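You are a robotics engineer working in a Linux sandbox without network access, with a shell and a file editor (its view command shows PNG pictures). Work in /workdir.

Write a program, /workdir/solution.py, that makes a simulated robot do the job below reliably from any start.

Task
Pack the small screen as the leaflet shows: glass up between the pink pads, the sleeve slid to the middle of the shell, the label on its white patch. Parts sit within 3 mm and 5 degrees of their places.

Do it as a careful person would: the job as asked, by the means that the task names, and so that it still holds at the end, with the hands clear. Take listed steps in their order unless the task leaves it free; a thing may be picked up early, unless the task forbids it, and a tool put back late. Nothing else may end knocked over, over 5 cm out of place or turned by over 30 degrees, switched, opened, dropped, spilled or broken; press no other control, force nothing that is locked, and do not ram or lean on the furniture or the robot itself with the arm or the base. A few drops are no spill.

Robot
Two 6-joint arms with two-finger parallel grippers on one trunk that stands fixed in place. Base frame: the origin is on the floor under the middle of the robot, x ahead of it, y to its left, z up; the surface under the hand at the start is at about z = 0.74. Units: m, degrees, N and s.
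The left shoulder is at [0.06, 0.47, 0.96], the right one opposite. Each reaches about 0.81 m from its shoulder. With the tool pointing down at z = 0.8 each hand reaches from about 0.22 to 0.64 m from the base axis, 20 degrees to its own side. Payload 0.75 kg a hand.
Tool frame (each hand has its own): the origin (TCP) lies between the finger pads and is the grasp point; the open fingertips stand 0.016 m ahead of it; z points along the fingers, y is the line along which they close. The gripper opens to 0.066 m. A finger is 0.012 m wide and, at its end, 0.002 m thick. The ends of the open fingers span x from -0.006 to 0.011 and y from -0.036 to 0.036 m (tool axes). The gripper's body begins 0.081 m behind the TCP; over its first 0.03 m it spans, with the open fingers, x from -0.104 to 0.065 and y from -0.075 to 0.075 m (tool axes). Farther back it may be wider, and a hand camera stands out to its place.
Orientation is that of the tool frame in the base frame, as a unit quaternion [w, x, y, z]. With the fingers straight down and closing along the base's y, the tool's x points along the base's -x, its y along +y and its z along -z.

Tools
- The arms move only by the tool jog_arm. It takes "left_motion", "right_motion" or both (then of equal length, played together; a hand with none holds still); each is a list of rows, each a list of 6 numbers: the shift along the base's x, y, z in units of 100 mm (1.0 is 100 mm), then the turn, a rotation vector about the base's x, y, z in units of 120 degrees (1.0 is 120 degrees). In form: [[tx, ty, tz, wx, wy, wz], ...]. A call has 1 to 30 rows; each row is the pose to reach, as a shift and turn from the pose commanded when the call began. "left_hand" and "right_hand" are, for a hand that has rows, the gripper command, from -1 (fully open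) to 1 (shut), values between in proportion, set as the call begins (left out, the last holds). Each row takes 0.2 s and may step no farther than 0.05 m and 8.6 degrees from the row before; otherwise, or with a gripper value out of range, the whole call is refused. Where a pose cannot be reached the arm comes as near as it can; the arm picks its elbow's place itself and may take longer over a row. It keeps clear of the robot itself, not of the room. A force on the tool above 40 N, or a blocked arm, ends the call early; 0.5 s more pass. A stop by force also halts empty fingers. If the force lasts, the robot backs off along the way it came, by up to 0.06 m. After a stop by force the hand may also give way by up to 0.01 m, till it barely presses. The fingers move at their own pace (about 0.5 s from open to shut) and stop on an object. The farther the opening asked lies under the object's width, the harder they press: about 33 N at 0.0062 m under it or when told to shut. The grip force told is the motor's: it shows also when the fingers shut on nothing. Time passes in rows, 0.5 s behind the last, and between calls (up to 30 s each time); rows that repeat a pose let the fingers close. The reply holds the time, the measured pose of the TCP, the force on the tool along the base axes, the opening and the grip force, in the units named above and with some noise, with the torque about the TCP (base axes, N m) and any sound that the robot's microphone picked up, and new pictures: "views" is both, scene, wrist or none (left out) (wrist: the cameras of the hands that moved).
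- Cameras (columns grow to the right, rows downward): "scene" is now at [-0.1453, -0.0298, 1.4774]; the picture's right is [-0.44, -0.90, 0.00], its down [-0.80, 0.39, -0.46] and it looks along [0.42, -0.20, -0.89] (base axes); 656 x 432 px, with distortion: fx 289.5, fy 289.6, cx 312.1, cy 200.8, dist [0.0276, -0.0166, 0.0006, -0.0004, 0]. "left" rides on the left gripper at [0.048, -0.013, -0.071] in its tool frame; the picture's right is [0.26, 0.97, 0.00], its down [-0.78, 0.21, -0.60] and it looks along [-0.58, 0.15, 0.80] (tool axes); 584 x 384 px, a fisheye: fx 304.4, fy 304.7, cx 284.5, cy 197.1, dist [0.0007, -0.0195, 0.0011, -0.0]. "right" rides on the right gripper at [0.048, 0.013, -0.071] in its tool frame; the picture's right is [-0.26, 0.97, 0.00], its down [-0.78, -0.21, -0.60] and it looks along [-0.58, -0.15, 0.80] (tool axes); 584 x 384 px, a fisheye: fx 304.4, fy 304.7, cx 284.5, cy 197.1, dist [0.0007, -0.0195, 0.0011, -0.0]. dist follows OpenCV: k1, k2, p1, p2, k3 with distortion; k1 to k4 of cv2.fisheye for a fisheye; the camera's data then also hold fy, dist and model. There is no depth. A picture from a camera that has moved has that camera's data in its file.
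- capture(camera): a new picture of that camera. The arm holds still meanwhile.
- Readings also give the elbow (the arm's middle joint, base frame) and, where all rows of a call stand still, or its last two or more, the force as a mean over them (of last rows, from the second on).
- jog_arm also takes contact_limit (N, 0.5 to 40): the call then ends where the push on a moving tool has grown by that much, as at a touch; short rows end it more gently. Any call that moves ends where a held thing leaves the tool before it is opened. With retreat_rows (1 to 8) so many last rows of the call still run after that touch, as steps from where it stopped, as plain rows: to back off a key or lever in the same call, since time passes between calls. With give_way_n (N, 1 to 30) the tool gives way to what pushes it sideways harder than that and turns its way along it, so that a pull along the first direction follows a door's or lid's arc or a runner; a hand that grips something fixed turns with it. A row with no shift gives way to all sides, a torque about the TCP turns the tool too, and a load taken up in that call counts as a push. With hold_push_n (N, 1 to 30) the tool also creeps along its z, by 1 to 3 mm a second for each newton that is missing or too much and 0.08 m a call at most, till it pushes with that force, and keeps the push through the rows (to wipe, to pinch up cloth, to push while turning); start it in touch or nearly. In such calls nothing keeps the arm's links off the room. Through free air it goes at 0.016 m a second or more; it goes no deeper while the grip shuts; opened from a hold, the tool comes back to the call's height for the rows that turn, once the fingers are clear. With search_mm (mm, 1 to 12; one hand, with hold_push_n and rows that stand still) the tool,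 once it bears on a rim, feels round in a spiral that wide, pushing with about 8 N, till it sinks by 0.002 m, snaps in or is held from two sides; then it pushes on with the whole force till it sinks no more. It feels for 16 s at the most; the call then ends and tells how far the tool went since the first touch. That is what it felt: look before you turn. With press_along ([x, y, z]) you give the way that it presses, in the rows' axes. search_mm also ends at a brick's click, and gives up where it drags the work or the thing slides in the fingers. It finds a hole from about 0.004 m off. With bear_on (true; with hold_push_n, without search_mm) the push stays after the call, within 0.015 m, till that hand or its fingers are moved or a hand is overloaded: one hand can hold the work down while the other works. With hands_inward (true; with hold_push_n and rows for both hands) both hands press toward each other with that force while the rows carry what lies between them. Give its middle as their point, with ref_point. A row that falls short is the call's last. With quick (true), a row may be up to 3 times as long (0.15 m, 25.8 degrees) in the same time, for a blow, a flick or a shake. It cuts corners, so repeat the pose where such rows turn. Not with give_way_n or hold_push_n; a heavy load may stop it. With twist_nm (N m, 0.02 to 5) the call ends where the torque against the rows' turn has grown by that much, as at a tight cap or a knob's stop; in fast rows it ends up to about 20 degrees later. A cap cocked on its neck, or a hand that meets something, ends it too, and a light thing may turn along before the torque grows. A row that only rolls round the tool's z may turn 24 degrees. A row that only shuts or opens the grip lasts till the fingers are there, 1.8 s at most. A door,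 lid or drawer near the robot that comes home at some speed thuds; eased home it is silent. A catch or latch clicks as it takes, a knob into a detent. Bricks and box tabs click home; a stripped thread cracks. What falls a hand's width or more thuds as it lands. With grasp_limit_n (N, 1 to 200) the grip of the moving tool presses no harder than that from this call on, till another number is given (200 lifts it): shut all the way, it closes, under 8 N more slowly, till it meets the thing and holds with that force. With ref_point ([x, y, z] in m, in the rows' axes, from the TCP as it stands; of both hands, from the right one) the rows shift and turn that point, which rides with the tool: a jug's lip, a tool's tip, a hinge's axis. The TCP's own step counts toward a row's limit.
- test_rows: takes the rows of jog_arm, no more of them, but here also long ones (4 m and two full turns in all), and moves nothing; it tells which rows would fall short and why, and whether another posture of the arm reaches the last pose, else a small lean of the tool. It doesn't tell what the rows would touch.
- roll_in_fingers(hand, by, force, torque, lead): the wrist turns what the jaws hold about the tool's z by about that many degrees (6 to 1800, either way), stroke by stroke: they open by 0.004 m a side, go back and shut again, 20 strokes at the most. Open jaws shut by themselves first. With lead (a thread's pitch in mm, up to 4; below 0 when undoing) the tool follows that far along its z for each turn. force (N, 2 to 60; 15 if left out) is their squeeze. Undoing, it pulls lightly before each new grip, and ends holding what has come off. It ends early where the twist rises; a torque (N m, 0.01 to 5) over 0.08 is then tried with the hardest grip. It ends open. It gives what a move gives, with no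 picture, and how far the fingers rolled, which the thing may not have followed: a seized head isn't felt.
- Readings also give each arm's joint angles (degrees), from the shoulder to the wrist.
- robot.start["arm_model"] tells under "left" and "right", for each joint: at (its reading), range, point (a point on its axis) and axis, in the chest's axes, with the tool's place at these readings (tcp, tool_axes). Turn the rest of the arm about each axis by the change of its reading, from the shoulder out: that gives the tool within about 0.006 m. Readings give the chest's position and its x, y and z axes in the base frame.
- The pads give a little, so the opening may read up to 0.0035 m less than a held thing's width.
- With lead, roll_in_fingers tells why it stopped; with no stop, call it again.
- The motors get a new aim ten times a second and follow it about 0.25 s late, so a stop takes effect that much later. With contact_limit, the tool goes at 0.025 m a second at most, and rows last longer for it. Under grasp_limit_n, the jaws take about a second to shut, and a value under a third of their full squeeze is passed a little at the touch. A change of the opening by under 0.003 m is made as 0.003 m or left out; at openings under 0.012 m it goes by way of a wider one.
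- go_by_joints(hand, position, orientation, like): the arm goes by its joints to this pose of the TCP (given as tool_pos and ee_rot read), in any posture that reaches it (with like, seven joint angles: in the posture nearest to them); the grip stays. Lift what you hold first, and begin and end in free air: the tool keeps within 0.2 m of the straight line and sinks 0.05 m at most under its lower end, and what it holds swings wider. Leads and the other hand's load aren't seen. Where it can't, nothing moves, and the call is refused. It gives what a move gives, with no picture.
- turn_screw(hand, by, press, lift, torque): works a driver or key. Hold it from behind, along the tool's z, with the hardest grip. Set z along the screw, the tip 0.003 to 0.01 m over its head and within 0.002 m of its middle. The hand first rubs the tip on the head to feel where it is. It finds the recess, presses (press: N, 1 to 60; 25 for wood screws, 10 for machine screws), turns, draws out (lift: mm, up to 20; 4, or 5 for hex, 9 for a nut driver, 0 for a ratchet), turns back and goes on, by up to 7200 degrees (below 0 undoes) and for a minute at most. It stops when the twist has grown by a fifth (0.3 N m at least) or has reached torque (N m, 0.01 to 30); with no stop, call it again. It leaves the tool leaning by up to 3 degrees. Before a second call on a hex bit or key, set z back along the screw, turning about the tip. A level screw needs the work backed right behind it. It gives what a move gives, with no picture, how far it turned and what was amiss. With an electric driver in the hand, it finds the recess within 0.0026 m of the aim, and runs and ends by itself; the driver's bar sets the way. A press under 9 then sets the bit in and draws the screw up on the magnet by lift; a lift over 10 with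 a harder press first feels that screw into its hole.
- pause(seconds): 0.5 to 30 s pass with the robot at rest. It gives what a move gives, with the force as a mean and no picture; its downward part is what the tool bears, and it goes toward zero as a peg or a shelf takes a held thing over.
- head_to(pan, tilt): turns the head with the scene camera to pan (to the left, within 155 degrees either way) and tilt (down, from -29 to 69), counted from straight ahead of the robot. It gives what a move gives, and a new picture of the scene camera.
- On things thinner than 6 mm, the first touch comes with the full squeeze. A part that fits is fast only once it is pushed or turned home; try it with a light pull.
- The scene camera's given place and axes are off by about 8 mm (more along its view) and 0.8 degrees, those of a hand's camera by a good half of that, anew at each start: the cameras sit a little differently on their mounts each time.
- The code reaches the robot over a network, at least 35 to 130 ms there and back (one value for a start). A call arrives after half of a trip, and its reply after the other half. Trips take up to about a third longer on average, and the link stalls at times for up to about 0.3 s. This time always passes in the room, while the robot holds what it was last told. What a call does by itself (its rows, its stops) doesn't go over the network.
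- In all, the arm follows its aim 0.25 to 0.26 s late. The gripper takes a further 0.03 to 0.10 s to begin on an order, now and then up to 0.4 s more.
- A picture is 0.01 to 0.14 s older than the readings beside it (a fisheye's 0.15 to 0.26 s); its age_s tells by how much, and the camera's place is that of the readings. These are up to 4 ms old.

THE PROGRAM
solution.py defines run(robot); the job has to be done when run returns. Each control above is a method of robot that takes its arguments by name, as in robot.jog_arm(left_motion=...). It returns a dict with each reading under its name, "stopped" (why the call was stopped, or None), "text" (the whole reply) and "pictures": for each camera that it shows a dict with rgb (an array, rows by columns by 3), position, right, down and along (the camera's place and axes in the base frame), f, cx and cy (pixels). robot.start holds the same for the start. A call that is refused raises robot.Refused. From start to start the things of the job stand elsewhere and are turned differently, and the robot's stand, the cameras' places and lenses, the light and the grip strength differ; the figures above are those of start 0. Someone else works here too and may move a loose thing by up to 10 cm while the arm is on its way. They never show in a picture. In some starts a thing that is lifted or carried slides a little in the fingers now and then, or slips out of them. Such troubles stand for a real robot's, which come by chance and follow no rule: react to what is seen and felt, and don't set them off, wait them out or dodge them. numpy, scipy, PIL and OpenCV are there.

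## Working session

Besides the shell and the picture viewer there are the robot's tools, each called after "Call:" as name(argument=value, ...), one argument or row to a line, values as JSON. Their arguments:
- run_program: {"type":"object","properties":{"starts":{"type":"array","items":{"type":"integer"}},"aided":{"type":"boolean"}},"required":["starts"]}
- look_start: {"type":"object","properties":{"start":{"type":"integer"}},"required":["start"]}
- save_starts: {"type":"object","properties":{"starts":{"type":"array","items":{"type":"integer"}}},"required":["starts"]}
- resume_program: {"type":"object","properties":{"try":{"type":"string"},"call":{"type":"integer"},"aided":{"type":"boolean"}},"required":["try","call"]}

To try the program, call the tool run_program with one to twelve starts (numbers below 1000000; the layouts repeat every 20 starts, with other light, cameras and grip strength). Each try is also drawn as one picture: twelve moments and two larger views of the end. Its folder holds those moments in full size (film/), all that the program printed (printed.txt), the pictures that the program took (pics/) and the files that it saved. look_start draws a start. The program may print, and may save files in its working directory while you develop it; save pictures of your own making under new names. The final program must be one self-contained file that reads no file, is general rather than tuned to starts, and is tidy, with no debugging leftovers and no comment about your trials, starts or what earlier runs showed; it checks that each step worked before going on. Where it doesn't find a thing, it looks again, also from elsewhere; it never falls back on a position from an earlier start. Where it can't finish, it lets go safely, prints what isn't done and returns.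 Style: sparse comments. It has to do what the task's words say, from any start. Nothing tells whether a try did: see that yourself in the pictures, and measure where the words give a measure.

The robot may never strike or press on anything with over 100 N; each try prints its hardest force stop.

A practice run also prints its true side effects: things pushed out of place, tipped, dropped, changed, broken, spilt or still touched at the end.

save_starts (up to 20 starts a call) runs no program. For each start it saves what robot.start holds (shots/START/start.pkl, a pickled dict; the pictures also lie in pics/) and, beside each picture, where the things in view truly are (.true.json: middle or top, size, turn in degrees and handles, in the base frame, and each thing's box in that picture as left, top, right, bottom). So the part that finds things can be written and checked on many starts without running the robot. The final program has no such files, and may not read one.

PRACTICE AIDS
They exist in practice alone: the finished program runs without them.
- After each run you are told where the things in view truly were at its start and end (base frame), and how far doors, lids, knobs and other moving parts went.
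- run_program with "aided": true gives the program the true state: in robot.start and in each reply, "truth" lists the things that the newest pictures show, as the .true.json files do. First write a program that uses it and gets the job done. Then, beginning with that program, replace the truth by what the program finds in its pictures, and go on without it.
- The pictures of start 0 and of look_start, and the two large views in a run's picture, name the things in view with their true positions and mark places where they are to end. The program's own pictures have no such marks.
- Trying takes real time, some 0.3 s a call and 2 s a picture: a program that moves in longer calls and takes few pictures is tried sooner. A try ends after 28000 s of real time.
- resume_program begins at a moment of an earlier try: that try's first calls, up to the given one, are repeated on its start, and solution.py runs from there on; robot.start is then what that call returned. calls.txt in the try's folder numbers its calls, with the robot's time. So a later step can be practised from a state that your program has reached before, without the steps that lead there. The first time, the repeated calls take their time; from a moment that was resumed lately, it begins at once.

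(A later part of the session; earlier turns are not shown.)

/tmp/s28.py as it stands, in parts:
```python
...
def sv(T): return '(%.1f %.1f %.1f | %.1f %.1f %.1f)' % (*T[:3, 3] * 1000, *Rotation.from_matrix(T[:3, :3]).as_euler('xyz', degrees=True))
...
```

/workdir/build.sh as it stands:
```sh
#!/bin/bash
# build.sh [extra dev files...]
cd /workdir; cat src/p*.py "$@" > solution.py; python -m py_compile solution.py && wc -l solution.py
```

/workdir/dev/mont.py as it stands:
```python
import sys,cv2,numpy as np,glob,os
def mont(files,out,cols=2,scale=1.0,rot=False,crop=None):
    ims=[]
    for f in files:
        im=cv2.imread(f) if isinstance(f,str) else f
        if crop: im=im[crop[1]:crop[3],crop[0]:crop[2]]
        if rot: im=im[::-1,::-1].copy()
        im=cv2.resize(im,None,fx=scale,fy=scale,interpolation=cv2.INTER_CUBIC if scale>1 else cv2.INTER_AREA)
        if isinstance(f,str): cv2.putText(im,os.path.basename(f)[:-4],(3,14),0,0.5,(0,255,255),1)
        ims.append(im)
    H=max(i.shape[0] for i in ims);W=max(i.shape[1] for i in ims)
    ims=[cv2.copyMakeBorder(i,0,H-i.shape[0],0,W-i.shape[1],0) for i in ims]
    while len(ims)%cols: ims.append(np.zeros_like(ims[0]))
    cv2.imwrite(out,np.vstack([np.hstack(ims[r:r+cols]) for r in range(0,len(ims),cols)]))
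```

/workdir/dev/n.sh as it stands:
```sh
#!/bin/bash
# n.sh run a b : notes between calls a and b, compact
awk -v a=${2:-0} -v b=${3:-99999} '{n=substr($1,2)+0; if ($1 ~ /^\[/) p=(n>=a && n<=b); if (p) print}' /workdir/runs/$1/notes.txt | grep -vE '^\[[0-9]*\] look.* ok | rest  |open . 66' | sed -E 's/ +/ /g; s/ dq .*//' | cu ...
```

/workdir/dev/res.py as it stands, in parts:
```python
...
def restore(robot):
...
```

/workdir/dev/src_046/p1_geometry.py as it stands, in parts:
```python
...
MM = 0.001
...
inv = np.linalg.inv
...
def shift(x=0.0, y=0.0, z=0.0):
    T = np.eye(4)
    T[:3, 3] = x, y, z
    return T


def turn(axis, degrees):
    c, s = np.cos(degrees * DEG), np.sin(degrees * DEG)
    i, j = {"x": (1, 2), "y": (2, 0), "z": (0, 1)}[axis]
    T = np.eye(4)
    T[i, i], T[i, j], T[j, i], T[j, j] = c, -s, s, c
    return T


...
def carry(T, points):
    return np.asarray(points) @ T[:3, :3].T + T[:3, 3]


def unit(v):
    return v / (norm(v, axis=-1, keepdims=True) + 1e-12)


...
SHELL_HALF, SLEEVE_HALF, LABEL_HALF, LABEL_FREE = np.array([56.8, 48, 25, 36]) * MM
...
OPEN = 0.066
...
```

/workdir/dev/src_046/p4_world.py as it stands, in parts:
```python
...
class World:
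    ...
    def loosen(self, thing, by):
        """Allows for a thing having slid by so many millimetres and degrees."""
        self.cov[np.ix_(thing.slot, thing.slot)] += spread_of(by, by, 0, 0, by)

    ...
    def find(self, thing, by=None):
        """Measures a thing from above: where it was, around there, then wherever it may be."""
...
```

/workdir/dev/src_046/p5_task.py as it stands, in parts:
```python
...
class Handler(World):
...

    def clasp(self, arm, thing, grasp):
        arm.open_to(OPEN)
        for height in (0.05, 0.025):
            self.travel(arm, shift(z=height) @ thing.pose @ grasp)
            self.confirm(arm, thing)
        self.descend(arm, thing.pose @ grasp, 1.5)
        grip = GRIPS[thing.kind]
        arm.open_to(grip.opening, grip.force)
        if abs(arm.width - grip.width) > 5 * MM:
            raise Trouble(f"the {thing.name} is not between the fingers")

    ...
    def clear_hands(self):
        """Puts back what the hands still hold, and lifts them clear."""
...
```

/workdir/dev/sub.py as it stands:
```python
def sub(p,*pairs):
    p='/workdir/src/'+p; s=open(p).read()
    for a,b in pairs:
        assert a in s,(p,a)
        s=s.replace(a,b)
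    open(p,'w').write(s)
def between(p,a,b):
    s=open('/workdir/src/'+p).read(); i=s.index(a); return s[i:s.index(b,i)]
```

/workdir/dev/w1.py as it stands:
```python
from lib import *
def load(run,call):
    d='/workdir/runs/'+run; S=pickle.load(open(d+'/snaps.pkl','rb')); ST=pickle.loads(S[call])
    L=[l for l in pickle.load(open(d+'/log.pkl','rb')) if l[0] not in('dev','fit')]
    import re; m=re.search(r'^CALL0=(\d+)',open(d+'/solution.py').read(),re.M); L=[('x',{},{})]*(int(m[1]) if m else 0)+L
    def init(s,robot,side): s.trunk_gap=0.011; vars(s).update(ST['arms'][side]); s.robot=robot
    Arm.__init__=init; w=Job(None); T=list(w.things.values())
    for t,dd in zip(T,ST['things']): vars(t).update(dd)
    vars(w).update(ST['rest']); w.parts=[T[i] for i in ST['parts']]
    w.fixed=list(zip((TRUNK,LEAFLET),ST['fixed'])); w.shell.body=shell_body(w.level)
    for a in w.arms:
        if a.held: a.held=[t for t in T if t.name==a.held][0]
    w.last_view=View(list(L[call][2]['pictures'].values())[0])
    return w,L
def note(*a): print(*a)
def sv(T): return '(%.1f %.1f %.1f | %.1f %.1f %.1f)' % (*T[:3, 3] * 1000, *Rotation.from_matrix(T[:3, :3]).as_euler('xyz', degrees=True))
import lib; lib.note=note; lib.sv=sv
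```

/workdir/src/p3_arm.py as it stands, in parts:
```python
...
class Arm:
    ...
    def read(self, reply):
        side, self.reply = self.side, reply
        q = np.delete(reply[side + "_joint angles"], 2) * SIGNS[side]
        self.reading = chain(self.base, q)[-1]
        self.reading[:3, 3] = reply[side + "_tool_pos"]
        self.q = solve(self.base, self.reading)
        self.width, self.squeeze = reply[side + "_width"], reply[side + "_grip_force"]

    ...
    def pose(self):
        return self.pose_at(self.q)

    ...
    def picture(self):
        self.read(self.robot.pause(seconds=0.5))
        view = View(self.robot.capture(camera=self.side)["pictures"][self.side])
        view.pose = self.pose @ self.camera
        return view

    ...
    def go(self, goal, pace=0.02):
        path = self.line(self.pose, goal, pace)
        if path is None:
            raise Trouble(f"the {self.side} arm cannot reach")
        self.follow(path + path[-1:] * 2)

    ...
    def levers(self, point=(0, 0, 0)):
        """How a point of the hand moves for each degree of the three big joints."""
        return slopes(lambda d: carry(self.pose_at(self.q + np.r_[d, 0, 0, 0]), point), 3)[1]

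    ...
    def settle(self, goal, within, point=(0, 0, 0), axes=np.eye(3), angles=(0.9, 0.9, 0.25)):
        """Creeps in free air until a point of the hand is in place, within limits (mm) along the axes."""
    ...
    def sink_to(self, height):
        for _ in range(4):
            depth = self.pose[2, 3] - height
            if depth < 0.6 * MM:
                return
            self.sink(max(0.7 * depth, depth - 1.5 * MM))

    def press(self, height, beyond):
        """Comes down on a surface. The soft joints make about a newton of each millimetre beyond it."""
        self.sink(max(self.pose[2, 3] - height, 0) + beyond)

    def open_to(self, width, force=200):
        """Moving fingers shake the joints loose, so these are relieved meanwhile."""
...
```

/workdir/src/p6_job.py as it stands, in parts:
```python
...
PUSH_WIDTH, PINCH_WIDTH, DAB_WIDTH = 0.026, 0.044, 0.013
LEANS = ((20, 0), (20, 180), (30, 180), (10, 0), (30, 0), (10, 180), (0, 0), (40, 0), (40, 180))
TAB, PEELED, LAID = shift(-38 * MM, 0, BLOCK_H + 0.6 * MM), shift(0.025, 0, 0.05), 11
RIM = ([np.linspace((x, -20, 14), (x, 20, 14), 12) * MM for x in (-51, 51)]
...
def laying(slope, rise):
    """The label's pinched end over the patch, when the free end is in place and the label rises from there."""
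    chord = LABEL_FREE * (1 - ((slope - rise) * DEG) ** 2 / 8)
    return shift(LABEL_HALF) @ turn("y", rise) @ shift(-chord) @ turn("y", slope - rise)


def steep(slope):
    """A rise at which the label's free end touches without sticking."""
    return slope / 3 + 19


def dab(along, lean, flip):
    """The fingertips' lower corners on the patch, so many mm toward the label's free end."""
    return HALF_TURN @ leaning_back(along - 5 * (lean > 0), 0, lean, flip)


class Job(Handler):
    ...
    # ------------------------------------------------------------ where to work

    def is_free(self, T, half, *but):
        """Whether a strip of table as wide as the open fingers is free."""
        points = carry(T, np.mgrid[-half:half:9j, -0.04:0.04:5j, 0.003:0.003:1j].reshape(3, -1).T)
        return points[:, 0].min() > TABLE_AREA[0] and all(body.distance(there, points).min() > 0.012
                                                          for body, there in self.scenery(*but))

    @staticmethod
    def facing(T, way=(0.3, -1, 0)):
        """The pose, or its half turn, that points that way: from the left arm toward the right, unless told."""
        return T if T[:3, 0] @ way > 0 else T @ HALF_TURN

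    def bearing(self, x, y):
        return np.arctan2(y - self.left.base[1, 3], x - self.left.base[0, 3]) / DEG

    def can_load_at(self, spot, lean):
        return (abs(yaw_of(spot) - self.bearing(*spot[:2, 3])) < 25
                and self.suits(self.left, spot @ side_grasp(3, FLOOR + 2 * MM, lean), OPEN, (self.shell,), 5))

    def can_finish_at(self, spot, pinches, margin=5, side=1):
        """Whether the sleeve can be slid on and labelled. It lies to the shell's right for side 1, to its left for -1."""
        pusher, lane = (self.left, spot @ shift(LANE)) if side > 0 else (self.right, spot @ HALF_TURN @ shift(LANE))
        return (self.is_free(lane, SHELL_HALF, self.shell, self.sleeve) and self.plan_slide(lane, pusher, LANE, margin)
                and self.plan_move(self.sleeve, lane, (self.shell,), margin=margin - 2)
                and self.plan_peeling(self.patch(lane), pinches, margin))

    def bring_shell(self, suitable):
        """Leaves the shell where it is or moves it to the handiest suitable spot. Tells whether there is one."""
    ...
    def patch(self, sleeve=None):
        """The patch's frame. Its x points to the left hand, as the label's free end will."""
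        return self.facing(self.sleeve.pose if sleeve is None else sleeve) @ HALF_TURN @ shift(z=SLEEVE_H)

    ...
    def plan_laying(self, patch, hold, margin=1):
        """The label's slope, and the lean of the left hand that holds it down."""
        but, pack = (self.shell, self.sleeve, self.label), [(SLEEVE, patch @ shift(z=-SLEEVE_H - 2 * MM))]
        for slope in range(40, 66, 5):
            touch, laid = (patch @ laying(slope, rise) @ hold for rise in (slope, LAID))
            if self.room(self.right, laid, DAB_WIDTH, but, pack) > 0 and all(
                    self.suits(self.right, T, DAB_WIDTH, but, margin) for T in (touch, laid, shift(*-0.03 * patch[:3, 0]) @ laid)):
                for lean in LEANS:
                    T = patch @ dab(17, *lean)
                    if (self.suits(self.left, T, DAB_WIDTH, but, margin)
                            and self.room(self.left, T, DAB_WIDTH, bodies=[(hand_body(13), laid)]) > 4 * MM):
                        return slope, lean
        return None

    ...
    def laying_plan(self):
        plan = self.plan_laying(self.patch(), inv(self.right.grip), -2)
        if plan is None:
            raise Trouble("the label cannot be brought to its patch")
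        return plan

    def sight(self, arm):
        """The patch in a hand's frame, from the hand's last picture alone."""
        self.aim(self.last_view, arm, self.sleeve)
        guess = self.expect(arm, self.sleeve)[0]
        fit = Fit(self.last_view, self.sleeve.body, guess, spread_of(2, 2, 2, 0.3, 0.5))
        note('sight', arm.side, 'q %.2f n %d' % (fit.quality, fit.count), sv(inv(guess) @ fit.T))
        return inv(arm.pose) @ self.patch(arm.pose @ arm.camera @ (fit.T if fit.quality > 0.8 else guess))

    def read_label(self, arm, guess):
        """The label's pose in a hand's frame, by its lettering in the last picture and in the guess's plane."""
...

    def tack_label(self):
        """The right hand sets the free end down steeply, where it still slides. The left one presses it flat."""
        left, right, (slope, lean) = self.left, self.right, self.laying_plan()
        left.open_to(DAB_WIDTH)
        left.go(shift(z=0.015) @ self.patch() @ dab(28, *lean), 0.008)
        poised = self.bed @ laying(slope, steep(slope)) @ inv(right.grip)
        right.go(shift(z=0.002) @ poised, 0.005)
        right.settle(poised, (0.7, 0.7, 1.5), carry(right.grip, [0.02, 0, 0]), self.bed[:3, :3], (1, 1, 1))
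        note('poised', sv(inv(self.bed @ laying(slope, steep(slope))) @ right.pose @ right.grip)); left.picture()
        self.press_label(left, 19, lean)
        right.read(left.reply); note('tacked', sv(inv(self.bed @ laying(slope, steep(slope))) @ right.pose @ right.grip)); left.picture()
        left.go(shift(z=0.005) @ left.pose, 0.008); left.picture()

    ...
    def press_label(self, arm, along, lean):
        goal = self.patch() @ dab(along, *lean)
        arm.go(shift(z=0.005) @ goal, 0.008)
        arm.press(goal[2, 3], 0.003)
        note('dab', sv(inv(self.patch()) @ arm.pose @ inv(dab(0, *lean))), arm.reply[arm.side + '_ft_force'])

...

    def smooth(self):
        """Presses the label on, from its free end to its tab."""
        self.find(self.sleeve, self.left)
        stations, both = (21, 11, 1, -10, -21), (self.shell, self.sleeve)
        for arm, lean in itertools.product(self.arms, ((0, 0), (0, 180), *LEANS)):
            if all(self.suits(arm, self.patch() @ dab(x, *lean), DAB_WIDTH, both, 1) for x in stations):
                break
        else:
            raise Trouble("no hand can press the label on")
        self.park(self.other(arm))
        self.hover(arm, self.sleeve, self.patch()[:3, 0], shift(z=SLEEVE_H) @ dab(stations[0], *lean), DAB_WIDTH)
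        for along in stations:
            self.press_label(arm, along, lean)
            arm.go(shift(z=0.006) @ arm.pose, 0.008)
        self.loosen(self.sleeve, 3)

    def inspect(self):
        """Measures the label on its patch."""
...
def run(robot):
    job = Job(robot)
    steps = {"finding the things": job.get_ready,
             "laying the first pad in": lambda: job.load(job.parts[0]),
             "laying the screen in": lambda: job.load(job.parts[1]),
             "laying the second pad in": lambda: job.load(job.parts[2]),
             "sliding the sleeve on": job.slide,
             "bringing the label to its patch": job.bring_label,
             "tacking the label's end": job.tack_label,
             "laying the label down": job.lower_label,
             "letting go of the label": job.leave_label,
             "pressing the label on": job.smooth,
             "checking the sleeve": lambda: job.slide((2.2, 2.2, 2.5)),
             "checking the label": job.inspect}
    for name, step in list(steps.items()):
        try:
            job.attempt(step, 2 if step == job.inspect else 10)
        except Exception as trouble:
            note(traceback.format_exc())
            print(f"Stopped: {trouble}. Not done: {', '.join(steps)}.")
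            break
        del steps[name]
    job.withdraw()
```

```bash
cd /workdir/dev; ./n.sh 048_start51 | cut -c1-150 | tail -22; python lg2.py 048_start51 647 668 right 2>&1 | cut -c1-160; ls ../runs/048_start51/pics | tr '\n' ' '; cat show.py | head -30
```

```text
[669] sight left q 1.00 n 53 (1.1 0.5 -0.3 | -0.1 0.1 -0.1)
[670] open l 13.0 -> 12.9 f 0.0 moved [0.14 0. 0.21]
[672] dab (16.5 -1.7 1.3 | -0.0 0.2 -0.2) [0.2, 0.4, 2.8]
[673] open r 13.0 -> 12.9 f 0.0 moved [1.1 0.57 0.45]
[684] l sleeve q 0.95 n 154 d 153 chi 2.9 inn (1.7 1.8 -0.1 | -0.1 0.3 0.4) (283.2 -121.9 739.9 | 0.0 0.0 -70.0)
[684] sight left q 0.95 n 154 (0.0 -0.0 -0.0 | -0.1 0.2 0.0)
[684] read 0.79 (3.0 2.3 0.0 | 0.0 0.0 -1.0)
[691] r shell q 1.00 n 36 d 151 chi 4.0 inn (1.1 1.4 0.0 | -0.1 0.1 0.2) (280.9 -119.6 741.0 | 0.0 -0.0 -70.3)
[691] r sleeve q 0.83 n 155 d 152 chi 5.2 inn (-0.9 -1.1 -0.6 | 0.1 0.3 -0.0) (282.4 -121.8 739.9 | 0.0 0.0 -70.0)
[691] sight right q 0.83 n 155 (-0.2 0.0 -0.3 | 0.0 0.2 0.0)
[691] read 0.86 (3.5 1.5 -0.0 | -0.0 0.0 0.0)
[691] Traceback (most recent call last):
 File "solution.py", line 1838, in run
 try: _run(REC)
 ~~~~^^^^^
 File "solution.py", line 1774, in run
 w.inspect()
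 ~~~~~~~~~^^
 File "solution.py", line 1702, in inspect
 raise Trouble("the label does not lie on the middle of its patch")
<run_path>.Trouble: the label does not lie on the middle of its patch

q [ 41.95  24.75 137.77 121.97  41.70 -88.94] fr [  0.28   0.52   0.32   0.13   0.28   0.22]
647 dq [  0.00   0.00   0.00   0.00   0.00   0.00] dcmd [  0.00   0.00   0.00] lead [  0.17  -0.45   0.44   0.17   0.05  -0.26]
648 dq [ -0.00  -0.01   0.03   0.02   0.01  -0.02] dcmd [  0.00   0.00   0.00] lead [  0.18  -0.44   0.41   0.15   0.04  -0.24]
649 dq [ -0.11   2.31   0.08   2.07   1.50  -2.48] dcmd [ -1.02   3.43   0.06] lead [ -0.73   0.67   0.36  -0.24   0.49  -0.61]
650 dq [ -0.28   0.82   0.02   0.35   0.52  -0.55] dcmd [ -0.25   0.36  -0.00] lead [ -0.69   0.21   0.32  -0.59  -0.27   0.30]
651 dq [ -0.13   0.03   0.04  -0.08  -0.35   0.42] dcmd [ -0.08  -0.64   0.07] lead [ -0.64  -0.45   0.35  -0.17   0.11  -0.17]
652 dq [  0.00  -0.07   0.00   0.26  -0.09  -0.40] dcmd [  0.00   0.00   0.00] lead [ -0.64  -0.38   0.35  -0.43   0.20  -0.54]
653 dq [  0.61  -0.36   0.10   0.22  -0.10  -0.15] dcmd [  1.00  -0.23   0.07] lead [ -0.25  -0.26   0.33  -0.47   0.30  -0.10]
654 dq [  0.01  -0.03  -0.06  -0.66  -0.11   0.23] dcmd [ -0.24  -0.15   0.04] lead [ -0.50  -0.37   0.43   0.41   0.37  -0.34]
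655 dq [ -0.39   0.02  -0.03  -0.30   0.02  -0.03] dcmd [ -0.34   0.79  -0.71] lead [ -0.45   0.40  -0.25   0.55   0.23  -0.22]
656 dq [ -0.04   0.01  -0.07  -0.11   0.03  -0.04] dcmd [ -0.10   0.05  -0.09] lead [ -0.51   0.44  -0.27   0.36   0.20  -0.18]
657 dq [ -0.12  -0.06  -0.04  -0.21  -0.05   0.13] dcmd [ -0.10   0.02  -0.05] lead [ -0.49   0.53  -0.28   0.46   0.25  -0.31]
658 dq [ -0.01   0.02  -0.00   0.09   0.07  -0.14] dcmd [  0.00   0.00   0.00] lead [ -0.48   0.51  -0.28   0.37   0.18  -0.17]
660 dq [ -0.04   0.06  -0.04  -0.02   0.10   0.06] dcmd [  0.00   0.00   0.00] lead [ -0.43   0.45  -0.24   0.39   0.08  -0.24]
661 dq [ -0.03   0.02  -0.03  -0.05   0.05  -0.10] dcmd [  0.00   0.00   0.00] lead [ -0.41   0.43  -0.21   0.44   0.03  -0.13]
662 dq [  0.02  -0.03  -0.05  -0.14  -0.10   0.21] dcmd [  0.00   0.00   0.00] lead [ -0.42   0.46  -0.16   0.58   0.13  -0.34]
664 dq [ -0.04   0.02  -0.11  -0.22  -0.04   0.12] dcmd [  0.00   0.00   0.00] lead [ -0.38   0.44  -0.05   0.81   0.17  -0.46]
665 dq [ -0.01   0.00  -0.02  -0.03  -0.00   0.02] dcmd [  0.00   0.00   0.00] lead [ -0.37   0.44  -0.03   0.83   0.17  -0.48]
667 dq [ -0.62   2.88  -0.07   1.19   2.30  -2.41] dcmd [ -0.65   3.05  -0.15] lead [ -0.39   0.60  -0.15   0.89   0.22  -1.03]
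668 dq [ -0.03   0.06  -0.01   0.12   0.11  -0.07] dcmd [  0.00   0.00   0.00] lead [ -0.36   0.54  -0.14   0.77   0.11  -0.97]
699_left.json 699_left.png 701_right.json 701_right.png 703_left.json 703_left.png 716_left.json 716_left.png 720_left.json 720_left.png 723_left.json 723_left.png 726_left.json 726_left.png 742_left.json 742_left.png 749_right.json 749_right.png # show.py run n1 n2 ... [s=scale] [c=cols] [crop=x0,y0,x1,y1] [raw]
import sys,pickle,cv2,numpy as np,glob
from mont import mont
run=glob.glob('/workdir/runs/'+sys.argv[1])[0]; o=dict(a.split('=') for a in sys.argv[2:] if '=' in a)
L=[l for l in pickle.load(open(run+'/log.pkl','rb')) if l[0] not in('dev','fit')]; import re; _m=re.search(r'^CALL0=(\d+)',open(run+'/solution.py').read(),re.M); L=[('x',{},{})]*(int(_m[1]) if _m else 0)+L; F=pickle.load(open(run+'/fits.pkl','rb'))
s=float(o.get('s',0.8)); ims=[]; have=[i for i,l in enumerate(L) if i and l[2].get('pictures')]
ns=[]
for a in sys.argv[2:]:
    if a.isdigit(): ns.append(min(have,key=lambda i:abs(i-int(a))))
    elif '-' in a and '=' not in a: x,y=map(int,a.split('-')); ns+=[i for i in have if x<=i<=y]
for n in ns:
  for cam,p in L[n][2]['pictures'].items():
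    im=cv2.resize(np.asarray(p['rgb'])[...,::-1],None,fx=s,fy=s,interpolation=cv2.INTER_CUBIC if s>1 else cv2.INTER_AREA)
    if 'g' in o: im=(255*(im/255.)**float(o['g'])).astype(np.uint8)
    if 'raw' not in sys.argv:
        for k,px,hit,good in F:
            if k==n:
                for u,h in zip(px,hit): cv2.circle(im,tuple(((u+.5)*s-.5).round().astype(int).tolist()),1,((0,255,0) if good else (255,200,0)) if h else (0,0,255),-1)
    if cam!='scene': im=im[::-1,::-1].copy()
    if 'crop' in o: c=[int(int(v)*s) for v in o['crop'].split(',')]; im=im[c[1]:c[3],c[0]:c[2]].copy()
    cv2.putText(im,f'{n} {cam}',(3,14),0,0.5,(0,255,255),1); ims.append(im)
mont(ims,'/workdir/v/'+o.get('o','a')+'.png',int(o.get('c',3))); print(ns)
```

```bash
cd /workdir/dev; ./n.sh 048_start51 640 669 | cut -c1-150; python show.py 048_start51 646 659 663 666 669 684 s=1.6 c=3 crop=130,60,454,330 raw
```

```text
[644] sight right q 0.96 n 101 (-0.2 0.0 -0.2 | -0.0 -0.0 0.1)
[646] sight left q 0.91 n 113 (-0.2 -0.0 -0.1 | 0.1 0.3 0.0)
[646] read 0.90 (0.0 0.0 -0.0 | 0.0 0.0 0.0)
[647] open l 13.0 -> 12.9 f 0.0 moved [ 0.33 0.99 -0.46]
[657] settle r 8 off (0.3 0.5 -0.2 | 0.3 0.2 -0.2)
[657] poised (-0.1 0.4 0.4 | -0.0 0.4 0.2)
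[661] dab (21.1 -1.2 1.6 | 0.1 -0.4 -0.2) [-1.5, 3.1, 4.9]
[661] tacked (-0.1 -0.2 0.7 | -0.2 0.2 0.2)
[667] laid (1.0 1.5 2.3 | -0.1 -0.3 0.5)
[669] sight left q 1.00 n 53 (1.1 0.5 -0.3 | -0.1 0.1 -0.1)
[646, 659, 663, 666, 669, 684]
```

View /workdir/v/a.png

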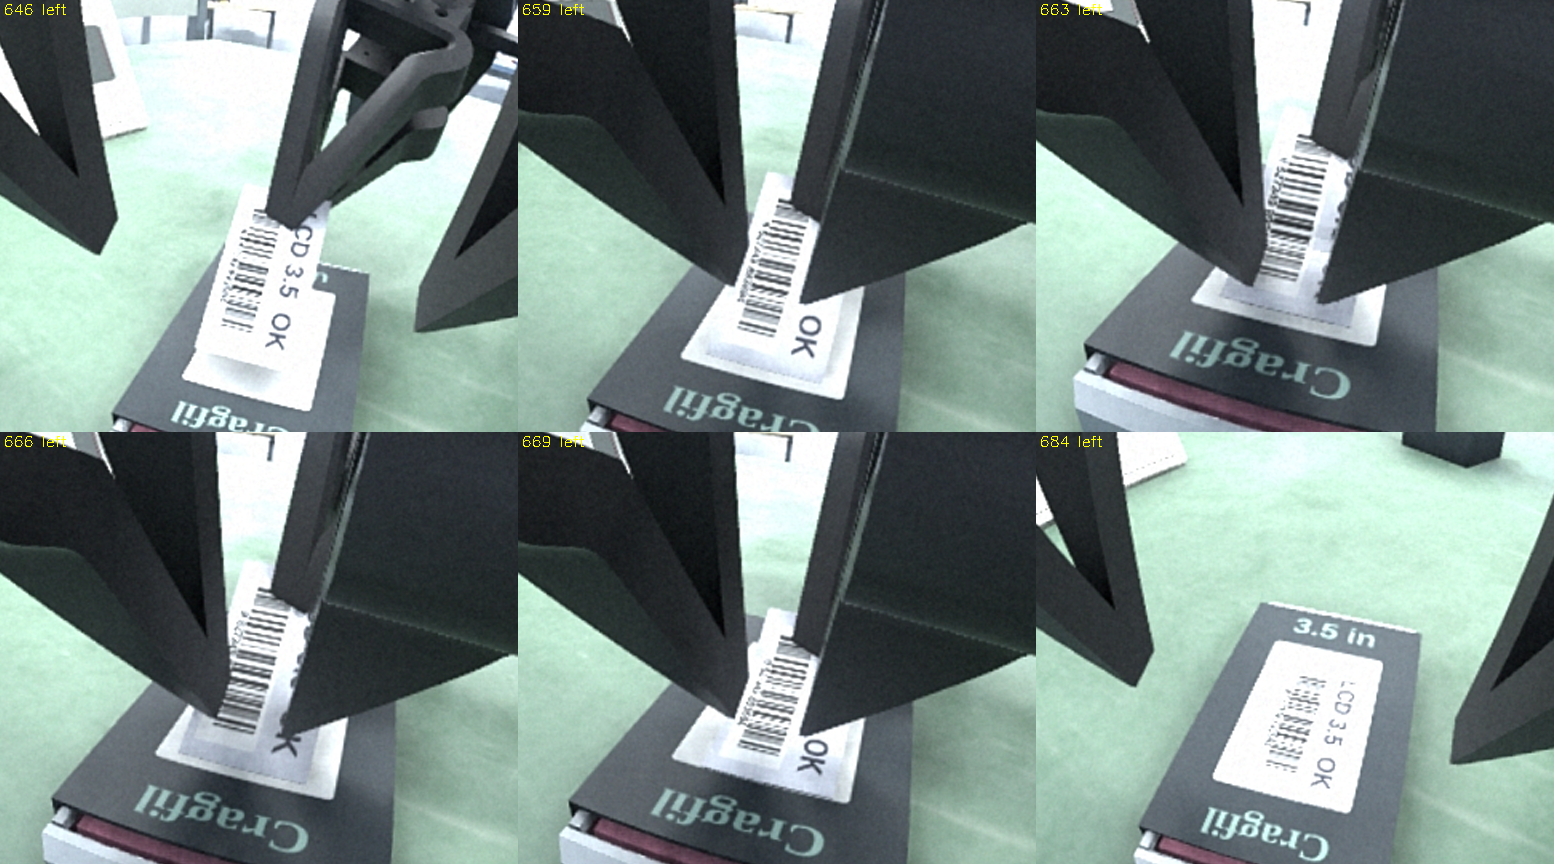

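```bash
cd /workdir/dev; cat l7.py; cat w1.py | head -30; grep -n "def flatten" -A14 ../src/p2_vision.py
```

```text
# rectified patch plane in all left pictures of an experiment
from w1 import *
import sys,cv2,re
from mont import mont
ims=[]; run,base,brun=sys.argv[1],int(sys.argv[2]),sys.argv[3]
w,_=load(brun,base)
L=[l for l in pickle.load(open('/workdir/runs/'+run+'/log.pkl','rb')) if l[0] not in('dev','fit')]; L=[('x',{},{})]*base+L
N=open('/workdir/runs/'+run+'/notes.txt').read()
for n,tag in re.findall(r'\[(\d+)\] PIC (\w+)',N):
    n=int(n); cam,p=list(L[n][2]['pictures'].items())[0]; arm=getattr(w,cam); v=View(p)
    rd=[l[2] for l in L[:n] if 'left_width' in l[2]][-1]
    for a in w.arms: a.read(rd)
    v.pose=arm.pose@arm.camera; w.last_view=v
    w.aim(v,arm,w.sleeve); g0=w.expect(arm,w.sleeve)[0]; f=Fit(v,w.sleeve.body,slide_search(v,w.sleeve.body,g0,0.005,0),spread_of(3,3,2,0.3,1),(9,7,5,3,2,2))
    P=inv(v.pose)@w.patch(v.pose@f.T)
    g=np.stack(np.meshgrid(np.arange(36,-34,-1/6),np.arange(32,-32,-1/6),[0],indexing='ij'),-1)[:,:,0]*MM
    im=v.sample(v.pixels(carry(P,g)),np.asarray(p['rgb'],np.float32))[...,::-1]
    hi=np.percentile(im,93); im=np.clip((im/hi)*230,0,255).astype(np.uint8).copy()
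    for hx,hy,c in((29,18,(0,255,0)),(25,13,(0,0,255))):
        for sx in(1,-1):
            for sy in(1,-1):
                u,vv=int((32-sy*hy)*6),int((36-sx*hx)*6); cv2.line(im,(u,vv),(u+sy*14,vv),c,1); cv2.line(im,(u,vv),(u,vv+sx*14),c,1)
    cv2.putText(im,tag+' '+str(n)+' q%.2f'%f.quality,(3,14),0,0.5,(0,255,255),1); ims.append(im)
mont(ims,'/workdir/v/a.png',4)
from lib import *
def load(run,call):
    d='/workdir/runs/'+run; S=pickle.load(open(d+'/snaps.pkl','rb')); ST=pickle.loads(S[call])
    L=[l for l in pickle.load(open(d+'/log.pkl','rb')) if l[0] not in('dev','fit')]
    import re; m=re.search(r'^CALL0=(\d+)',open(d+'/solution.py').read(),re.M); L=[('x',{},{})]*(int(m[1]) if m else 0)+L
    def init(s,robot,side): s.trunk_gap=0.011; vars(s).update(ST['arms'][side]); s.robot=robot
    Arm.__init__=init; w=Job(None); T=list(w.things.values())
    for t,dd in zip(T,ST['things']): vars(t).update(dd)
    vars(w).update(ST['rest']); w.parts=[T[i] for i in ST['parts']]
    w.fixed=list(zip((TRUNK,LEAFLET),ST['fixed'])); w.shell.body=shell_body(w.level)
    for a in w.arms:
        if a.held: a.held=[t for t in T if t.name==a.held][0]
    w.last_view=View(list(L[call][2]['pictures'].values())[0])
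    return w,L
def note(*a): print(*a)
def sv(T): return '(%.1f %.1f %.1f | %.1f %.1f %.1f)' % (*T[:3, 3] * 1000, *Rotation.from_matrix(T[:3, :3]).as_euler('xyz', degrees=True))
import lib; lib.note=note; lib.sv=sv
89:    def flatten(self, T, xs, ys):
90-        """The brightness of a plane at T (camera frame), between limits in mm, at two pixels a millimetre."""
91-        grid = np.stack(np.meshgrid(np.arange(*xs, 0.5), np.arange(*ys, 0.5), [0], indexing="ij"), -1)[:, :, 0] * MM
92-        light = (self.sample(self.pixels(carry(T, grid))) @ LIGHT).astype(np.float32)
93-        return cv2.GaussianBlur(light, (0, 0), 1.2) - cv2.GaussianBlur(light, (0, 0), 8)
94-
95-    def share(self, name, points):
96-        """The share of the visible points (camera frame) that show a colour, and how many are visible."""
97-        points = points[self.sees(points)]
98-        if not len(points):
99-            return 0.0, 0
100-        return float(self.sample(self.pixels(points)[None], self.colour(name)).mean()), len(points)
101-
102-
103-def find_edges(view, pixels, normals, channels, least, reach):
```

```bash
cd /workdir/dev; python - <<'EOF'
s=open('l7.py').read()
s=s.replace("for n,tag in re.findall(r'\\[(\\d+)\\] PIC (\\w+)',N):","for n,tag in [(n,'') for n in sys.argv[4:]]:").replace("mont(ims,'/workdir/v/a.png',4)","mont(ims,'/workdir/v/a.png',4)")
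open('l8.py','w').write(s)
EOF
python l8.py 048_start51 642 043_start51 659 663 666 669 684
```

```text
(no output)
```

View /workdir/v/a.png

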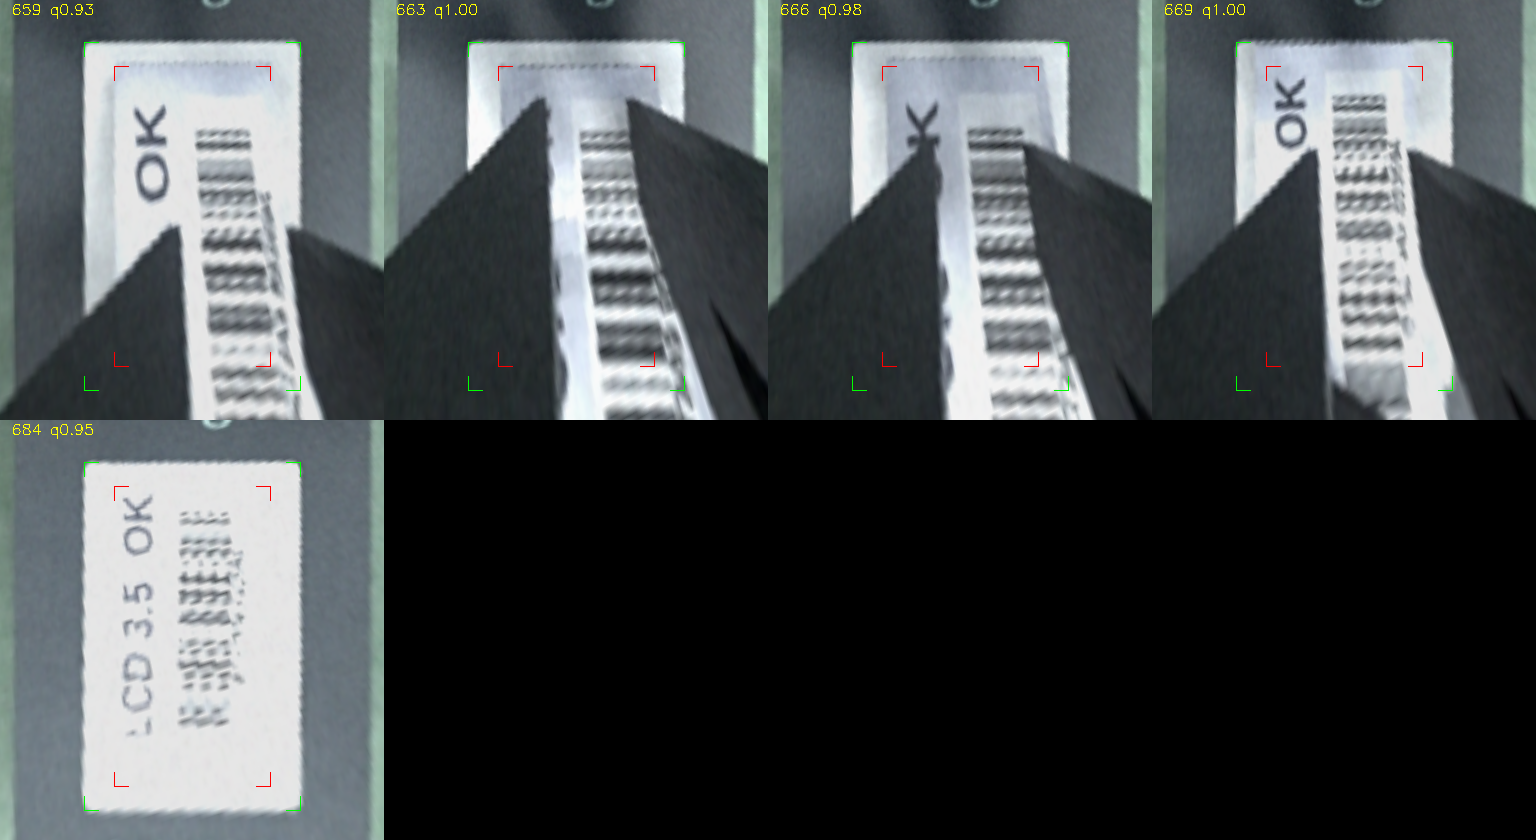

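```bash
cd /workdir/dev; cat > y8.py <<'EOF'
def run(robot):
    w=restore(robot); left,right=w.left,w.right; self=w
    w.picture(right); from_right=w.sight(right); w.picture(left)
    across = w.sight(left) @ inv(from_right)
    seen = w.read_label(left, across @ right.grip)
    right.grip, w.bed = inv(across) @ seen, right.pose @ from_right
    slope,lean=w.laying_plan()
    left.open_to(DAB_WIDTH)
    left.go(shift(z=0.017) @ self.patch() @ dab(24, *lean), 0.008)
    poised = self.bed @ laying(slope, steep(slope)) @ inv(right.grip)
    right.go(shift(z=0.002) @ poised, 0.005)
    right.settle(poised, (0.7, 0.7, 1.5), carry(right.grip, [0.02, 0, 0]), self.bed[:3, :3], (1, 1, 1))
    def pic(tag):
        left.picture(); right.read(left.reply); note('PIC',tag, sv(inv(self.bed @ laying(slope, steep(slope))) @ right.pose @ right.grip))
    pic('poised')
    self.press_label(left, 11, lean); pic('pressed')
    right.open_to(DAB_WIDTH); pic('open')
    right.go(right.pose@shift(z=-0.01), 0.003); pic('back1')
    right.go(shift(*-0.02 * w.bed[:3, 0]) @ right.pose, 0.003); pic('back2')
    right.held=None
    left.go(shift(z=0.02)@left.pose,0.008); pic('up'); left.open_to(OPEN); pic('up2'); right.go(shift(z=0.02)@right.pose,0.008); right.open_to(OPEN)
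    w.loosen(w.sleeve,2); w.find(w.sleeve,left)
    w.inspect()
EOF
python res.py 043_start51 642 y8.py
```

```text
1874 solution.py
```

Call:
resume_program(
  try="043_start51",
  call=642,
)

```text
start 51: the program ran to its end; ended at 1007 s after 56 calls; force stops 0; side effects: none; picture: runs/049_start51/film.png
truly, at the start (base frame, m): moulded screen shell middle [0.34, -0.211, 0.747], turned -145.0 degrees; foam pad middle [0.323, 0.018, 0.756], turned -14.0 degrees; small phone screen middle [0.347, 0.11, 0.756], turned -14.0 degrees; foam pad middle [0.37, 0.202, 0.756], turned -14.0 degrees; card sleeve middle [0.48, -0.356, 0.749], turned 124.0 degrees; sleeve label middle [0.331, -0.468, 0.785], turned -11.0 degrees; label block middle [0.357, -0.473, 0.762], turned -101.0 degrees; ribbed pad rest middle [0.347, 0.11, 0.747], turned -104.0 degrees; sleeve leaflet middle [0.586, -0.07, 0.873], turned -89.0 degrees
truly, at the end (base frame, m): moulded screen shell middle [0.282, -0.125, 0.748], turned 110.0 degrees; small phone screen middle [0.282, -0.126, 0.749], turned 110.0 degrees; foam pad middle [0.282, -0.126, 0.752], turned 110.0 degrees; card sleeve middle [0.282, -0.126, 0.749], turned -71.0 degrees; sleeve label middle [0.284, -0.131, 0.757], turned 109.0 degrees; ribbed pad rest middle [0.347, 0.11, 0.747], turned -104.0 degrees; sleeve leaflet middle [0.586, -0.07, 0.873], turned -89.0 degrees; label block middle [0.358, -0.473, 0.762], turned -101.0 degrees
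label (-5.5 0.0 0.0 | -0.0 0.0 0.0)
label (-5.0 0.0 0.0 | -0.0 0.0 0.0)
Traceback (most recent call last):
  File "solution.py", line 1852, in run
    try: _run(REC)
         ~~~~^^^^^
  File "solution.py", line 1788, in run
    w.inspect()
    ~~~~~~~~~^^
  File "solution.py", line 1702, in inspect
    raise Trouble("the label does not lie on the middle of its patch")
<run_path>.Trouble: the label does not lie on the middle of its patch
```

```bash
cd /workdir/dev; ./n.sh 049_start51 640 700 | cut -c1-150 | grep -E "PIC|dab|read|settle"; python l7.py 049_start51 642 043_start51
```

```text
[646] read 0.90 (0.0 0.0 -0.0 | 0.0 0.0 0.0)
[658] settle r 9 off (0.0 -0.1 -0.2 | 0.2 0.0 0.2)
[660] PIC poised (-0.1 -0.0 -0.1 | 0.3 0.1 0.0)
[662] dab (10.3 -0.9 1.4 | -0.0 -0.0 0.1) [-1.6, 2.8, 4.2]
[664] PIC pressed (0.1 -0.3 0.2 | 0.2 -0.1 -0.0)
[667] PIC open (0.3 0.0 -0.2 | 0.3 0.1 0.1)
[670] PIC back1 (-7.7 3.6 1.7 | 0.1 0.0 0.5)
[673] PIC back2 (-22.3 4.5 -7.5 | -0.1 -0.0 0.5)
[676] PIC up (-22.5 4.6 -7.5 | -0.2 -0.0 0.4)
[679] PIC up2 (-22.7 4.5 -7.5 | -0.2 -0.0 0.4)
[691] read 0.87 (-5.5 0.0 0.0 | -0.0 0.0 0.0)
[698] read 0.96 (-5.0 -0.0 -0.0 | -0.0 0.0 0.0)
```

View /workdir/v/a.png

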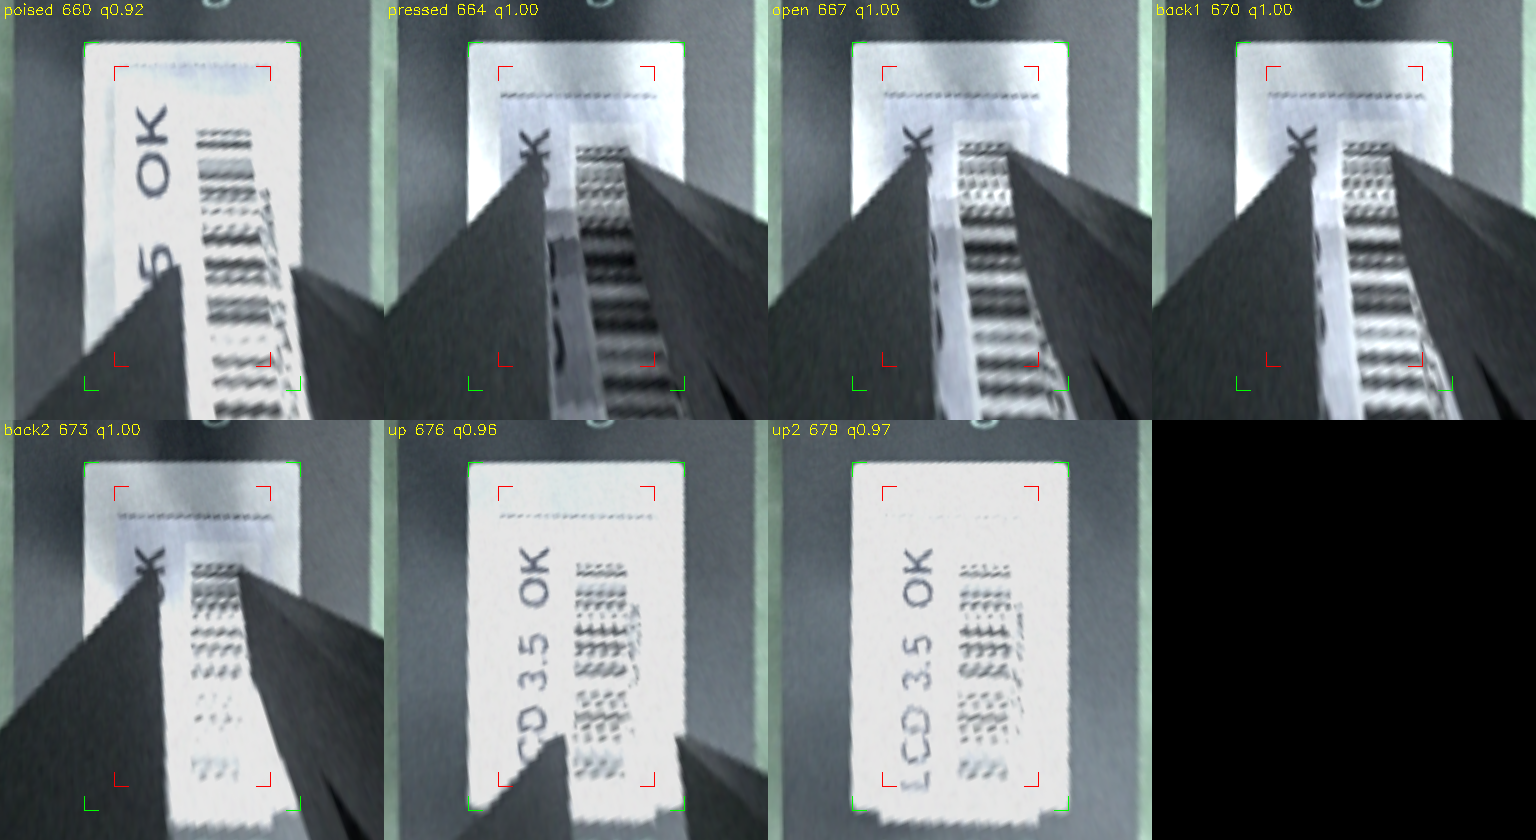

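```bash
cd /workdir; cat > dev/e1.py <<'EOF'
exec(open('/workdir/dev/sub.py').read())
f='p6_job.py'
sub(f,(between(f,'    def tack_label','    def smooth'),'''    def press_on_patch(self, arm, goal, within):
        self.poise(arm, goal, within, 6 * MM)
        arm.press(goal[2, 3], 0.003)
        note('dab', sv(inv(goal) @ arm.pose), arm.reply[arm.side + '_ft_force'])

    def lay_label(self):
        """The right hand sets the free end down steeply, so that it still slides, and lets go once the left holds it."""
        left, right = self.left, self.right
        if right.held:
            slope, lean = self.laying_plan()
            left.open_to(DAB_WIDTH)
            left.go(shift(z=0.015) @ self.patch() @ dab(28, *lean), 0.008)
            goal = self.bed @ laying(slope, steep(slope)) @ inv(right.grip)
            right.go(shift(z=0.002) @ goal, 0.005)
            right.settle(goal, (0.7, 0.7, 1.5), carry(right.grip, [0.02, 0, 0]), self.bed[:3, :3], (1, 1, 1))
            note('poised', sv(inv(self.bed @ laying(slope, steep(slope))) @ right.pose @ right.grip))
            self.press_on_patch(left, self.patch() @ dab(CLAMP_AT, *lean), 1)
            right.read(left.reply); note('tacked', sv(inv(self.bed @ laying(slope, steep(slope))) @ right.pose @ right.grip))
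            right.open_to(DAB_WIDTH)
            right.held = None
        right.go(shift(*-0.03 * self.bed[:3, 0]) @ right.pose, 0.003)
        self.loosen(self.sleeve, 2)

'''),
('''            self.press_label(arm, along, lean)
''','''            self.press_on_patch(arm, self.patch() @ dab(along, *lean), 3)
'''),
('''             "tacking the label's end": job.tack_label,
             "laying the label down": job.lower_label,
             "letting go of the label": job.leave_label,
''','''             "laying the label down": job.lay_label,
'''),
('shift(0.025, 0, 0.05), 11','shift(0.025, 0, 0.05), 20.5'),('TAB, PEELED, LAID =','TAB, PEELED, CLAMP_AT ='),
('return shift(LABEL_HALF) @ turn("y", rise)','return shift(LABEL_HALF + 0.6 * MM) @ turn("y", rise)'),
('for rise in (slope, LAID))','for rise in (slope, steep(slope)))'),
('''                for lean in LEANS:
                    T = patch @ dab(17, *lean)''','''                for lean in sorted(LEANS, key=lambda lean: abs(lean[0] - 32))[:6]:
                    T = patch @ dab(CLAMP_AT, *lean)'''))
f='p5_task.py'
sub(f,(between(f,'    @staticmethod\n    def descend','    def clasp'),'''    @staticmethod
    def poise(arm, goal, within, height):
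        """Comes to rest so high above a pose, on the shoulder's arc through it."""
        way = arm.levers()[:, 1]
        above = shift(*way * height / way[2]) @ goal
        arm.go(above, 0.006)
        arm.settle(above, (within, within, 2), axes=np.c_[np.eye(3)[:, :2], unit(way)])

    def descend(self, arm, goal, within, height=3 * MM):
        self.poise(arm, goal, within, height)
        arm.sink_to(goal[2, 3])

'''))
EOF
python dev/e1.py; cd dev; cat > y7.py <<'EOF'
def run(robot):
    w=restore(robot); left,right=w.left,w.right
    w.picture(right); from_right=w.sight(right); w.picture(left)
    across = w.sight(left) @ inv(from_right)
    seen = w.read_label(left, across @ right.grip)
    right.grip, w.bed = inv(across) @ seen, right.pose @ from_right
    w.lay_label(); w.clear_hands()
    w.inspect()
EOF
python res.py 043_start51 642 y7.py; cat r5.py
```

```text
1849 solution.py

from fake import *
import fake
fake.World=Job
def note(*a): pass
for st in map(int,sys.argv[1:]) if sys.argv[1:] else range(20):
    w=fake_world(st); w.find=lambda *a:None
    M=[]
    def mv(t,g): t.pose=g; M.append('(%.2f %.2f %d/%d)'%(*g[:2,3],yaw_of(g),yaw_of(g)-w.bearing(*g[:2,3])))
    w.move=mv
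    t=time.time()
    try:
        w.arrange_for_loading(); l=[l for l in (5,10,20) if w.can_load_at(w.spot,l)][0]
        for p in w.parts: p.pose=None
        side=w.arrange_for_finishing()
    except Trouble as e: print(st,e,M,'%.1fs'%(time.time()-t)); continue
    g=w.spot; lane=g@shift(side*LANE)
    way=w.plan_peeling(w.patch(lane),w.pinches(3),3)
    print(st,*M,side,l,way,w.plan_laying(w.patch(lane),pinch(*way[1:])),'%.1fs'%(time.time()-t))
```

Call:
resume_program(
  try="043_start51",
  call=642,
)

```text
start 51: the program ran to its end; ended at 931 s after 4 calls; force stops 0; side effects: pack label is still touched; picture: runs/050_start51/film.png
truly, at the start (base frame, m): moulded screen shell middle [0.34, -0.211, 0.747], turned -145.0 degrees; foam pad middle [0.323, 0.018, 0.756], turned -14.0 degrees; small phone screen middle [0.347, 0.11, 0.756], turned -14.0 degrees; foam pad middle [0.37, 0.202, 0.756], turned -14.0 degrees; card sleeve middle [0.48, -0.356, 0.749], turned 124.0 degrees; sleeve label middle [0.331, -0.468, 0.785], turned -11.0 degrees; label block middle [0.357, -0.473, 0.762], turned -101.0 degrees; ribbed pad rest middle [0.347, 0.11, 0.747], turned -104.0 degrees; sleeve leaflet middle [0.586, -0.07, 0.873], turned -89.0 degrees
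truly, at the end (base frame, m): moulded screen shell middle [0.281, -0.123, 0.748], turned 109.0 degrees; foam pad middle [0.281, -0.124, 0.752], turned 110.0 degrees; card sleeve middle [0.282, -0.125, 0.749], turned -71.0 degrees; sleeve label middle [0.282, -0.118, 0.783], turned 109.0 degrees; ribbed pad rest middle [0.347, 0.11, 0.747], turned -104.0 degrees; sleeve leaflet middle [0.586, -0.07, 0.873], turned -89.0 degrees; label block middle [0.358, -0.473, 0.762], turned -101.0 degrees
Traceback (most recent call last):
  File "solution.py", line 1827, in run
    try: _run(REC)
         ~~~~^^^^^
  File "solution.py", line 1762, in run
    w.lay_label(); w.clear_hands()
    ~~~~~~~~~~~^^
  File "solution.py", line 1655, in lay_label
    slope, lean = self.laying_plan()
                  ~~~~~~~~~~~~~~~~^^
  File "solution.py", line 1594, in laying_plan
    raise Trouble("the label cannot be brought to its patch")
<run_path>.Trouble: the label cannot be brought to its patch
```

```bash
cd /workdir/dev; ./n.sh 050_start51 640 700 | cut -c1-150 | grep -E "PIC|dab|read|settle|poised|tacked"; python res.py 043_start40 364 y7.py
```

```text
[646] read 0.90 (-0.0 -0.0 -0.0 | 0.0 0.0 0.0)
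1849 solution.py
```

Call:
resume_program(
  try="043_start40",
  call=364,
)

```text
start 40: the program ran to its end; ended at 548 s after 4 calls; force stops 0; side effects: pack label is still touched; picture: runs/051_start40/film.png
truly, at the start (base frame, m): moulded screen shell middle [0.388, -0.142, 0.747], turned -178.0 degrees; foam pad middle [0.439, 0.03, 0.756], turned 17.0 degrees; small phone screen middle [0.41, 0.121, 0.756], turned 17.0 degrees; foam pad middle [0.382, 0.211, 0.756], turned 17.0 degrees; card sleeve middle [0.432, -0.275, 0.749], turned -21.0 degrees; sleeve label middle [0.295, -0.397, 0.785], turned 20.0 degrees; ribbed pad rest middle [0.41, 0.121, 0.747], turned -73.0 degrees; label block middle [0.32, -0.388, 0.762], turned -70.0 degrees; sleeve leaflet middle [0.68, -0.005, 0.873], turned -80.0 degrees
truly, at the end (base frame, m): moulded screen shell middle [0.352, -0.085, 0.748], turned 116.0 degrees; foam pad middle [0.352, -0.084, 0.745], turned -64.0 degrees; foam pad middle [0.353, -0.084, 0.752], turned -64.0 degrees; card sleeve middle [0.352, -0.084, 0.749], turned 116.0 degrees; sleeve label middle [0.349, -0.079, 0.785], turned 116.0 degrees; ribbed pad rest middle [0.41, 0.121, 0.747], turned -73.0 degrees; label block middle [0.32, -0.388, 0.762], turned -70.0 degrees; sleeve leaflet middle [0.68, -0.005, 0.873], turned -80.0 degrees
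Traceback (most recent call last):
  File "solution.py", line 1827, in run
    try: _run(REC)
         ~~~~^^^^^
  File "solution.py", line 1762, in run
    w.lay_label(); w.clear_hands()
    ~~~~~~~~~~~^^
  File "solution.py", line 1655, in lay_label
    slope, lean = self.laying_plan()
                  ~~~~~~~~~~~~~~~~^^
  File "solution.py", line 1594, in laying_plan
    raise Trouble("the label cannot be brought to its patch")
<run_path>.Trouble: the label cannot be brought to its patch
```

```bash
cd /workdir/dev; ./n.sh 051_start40 340 700 | cut -c1-150 | grep -E "PIC|dab|read|settle|poised|tacked"
```

```text
[368] read 0.89 (-0.5 0.1 -0.0 | 0.0 0.0 1.0)
```

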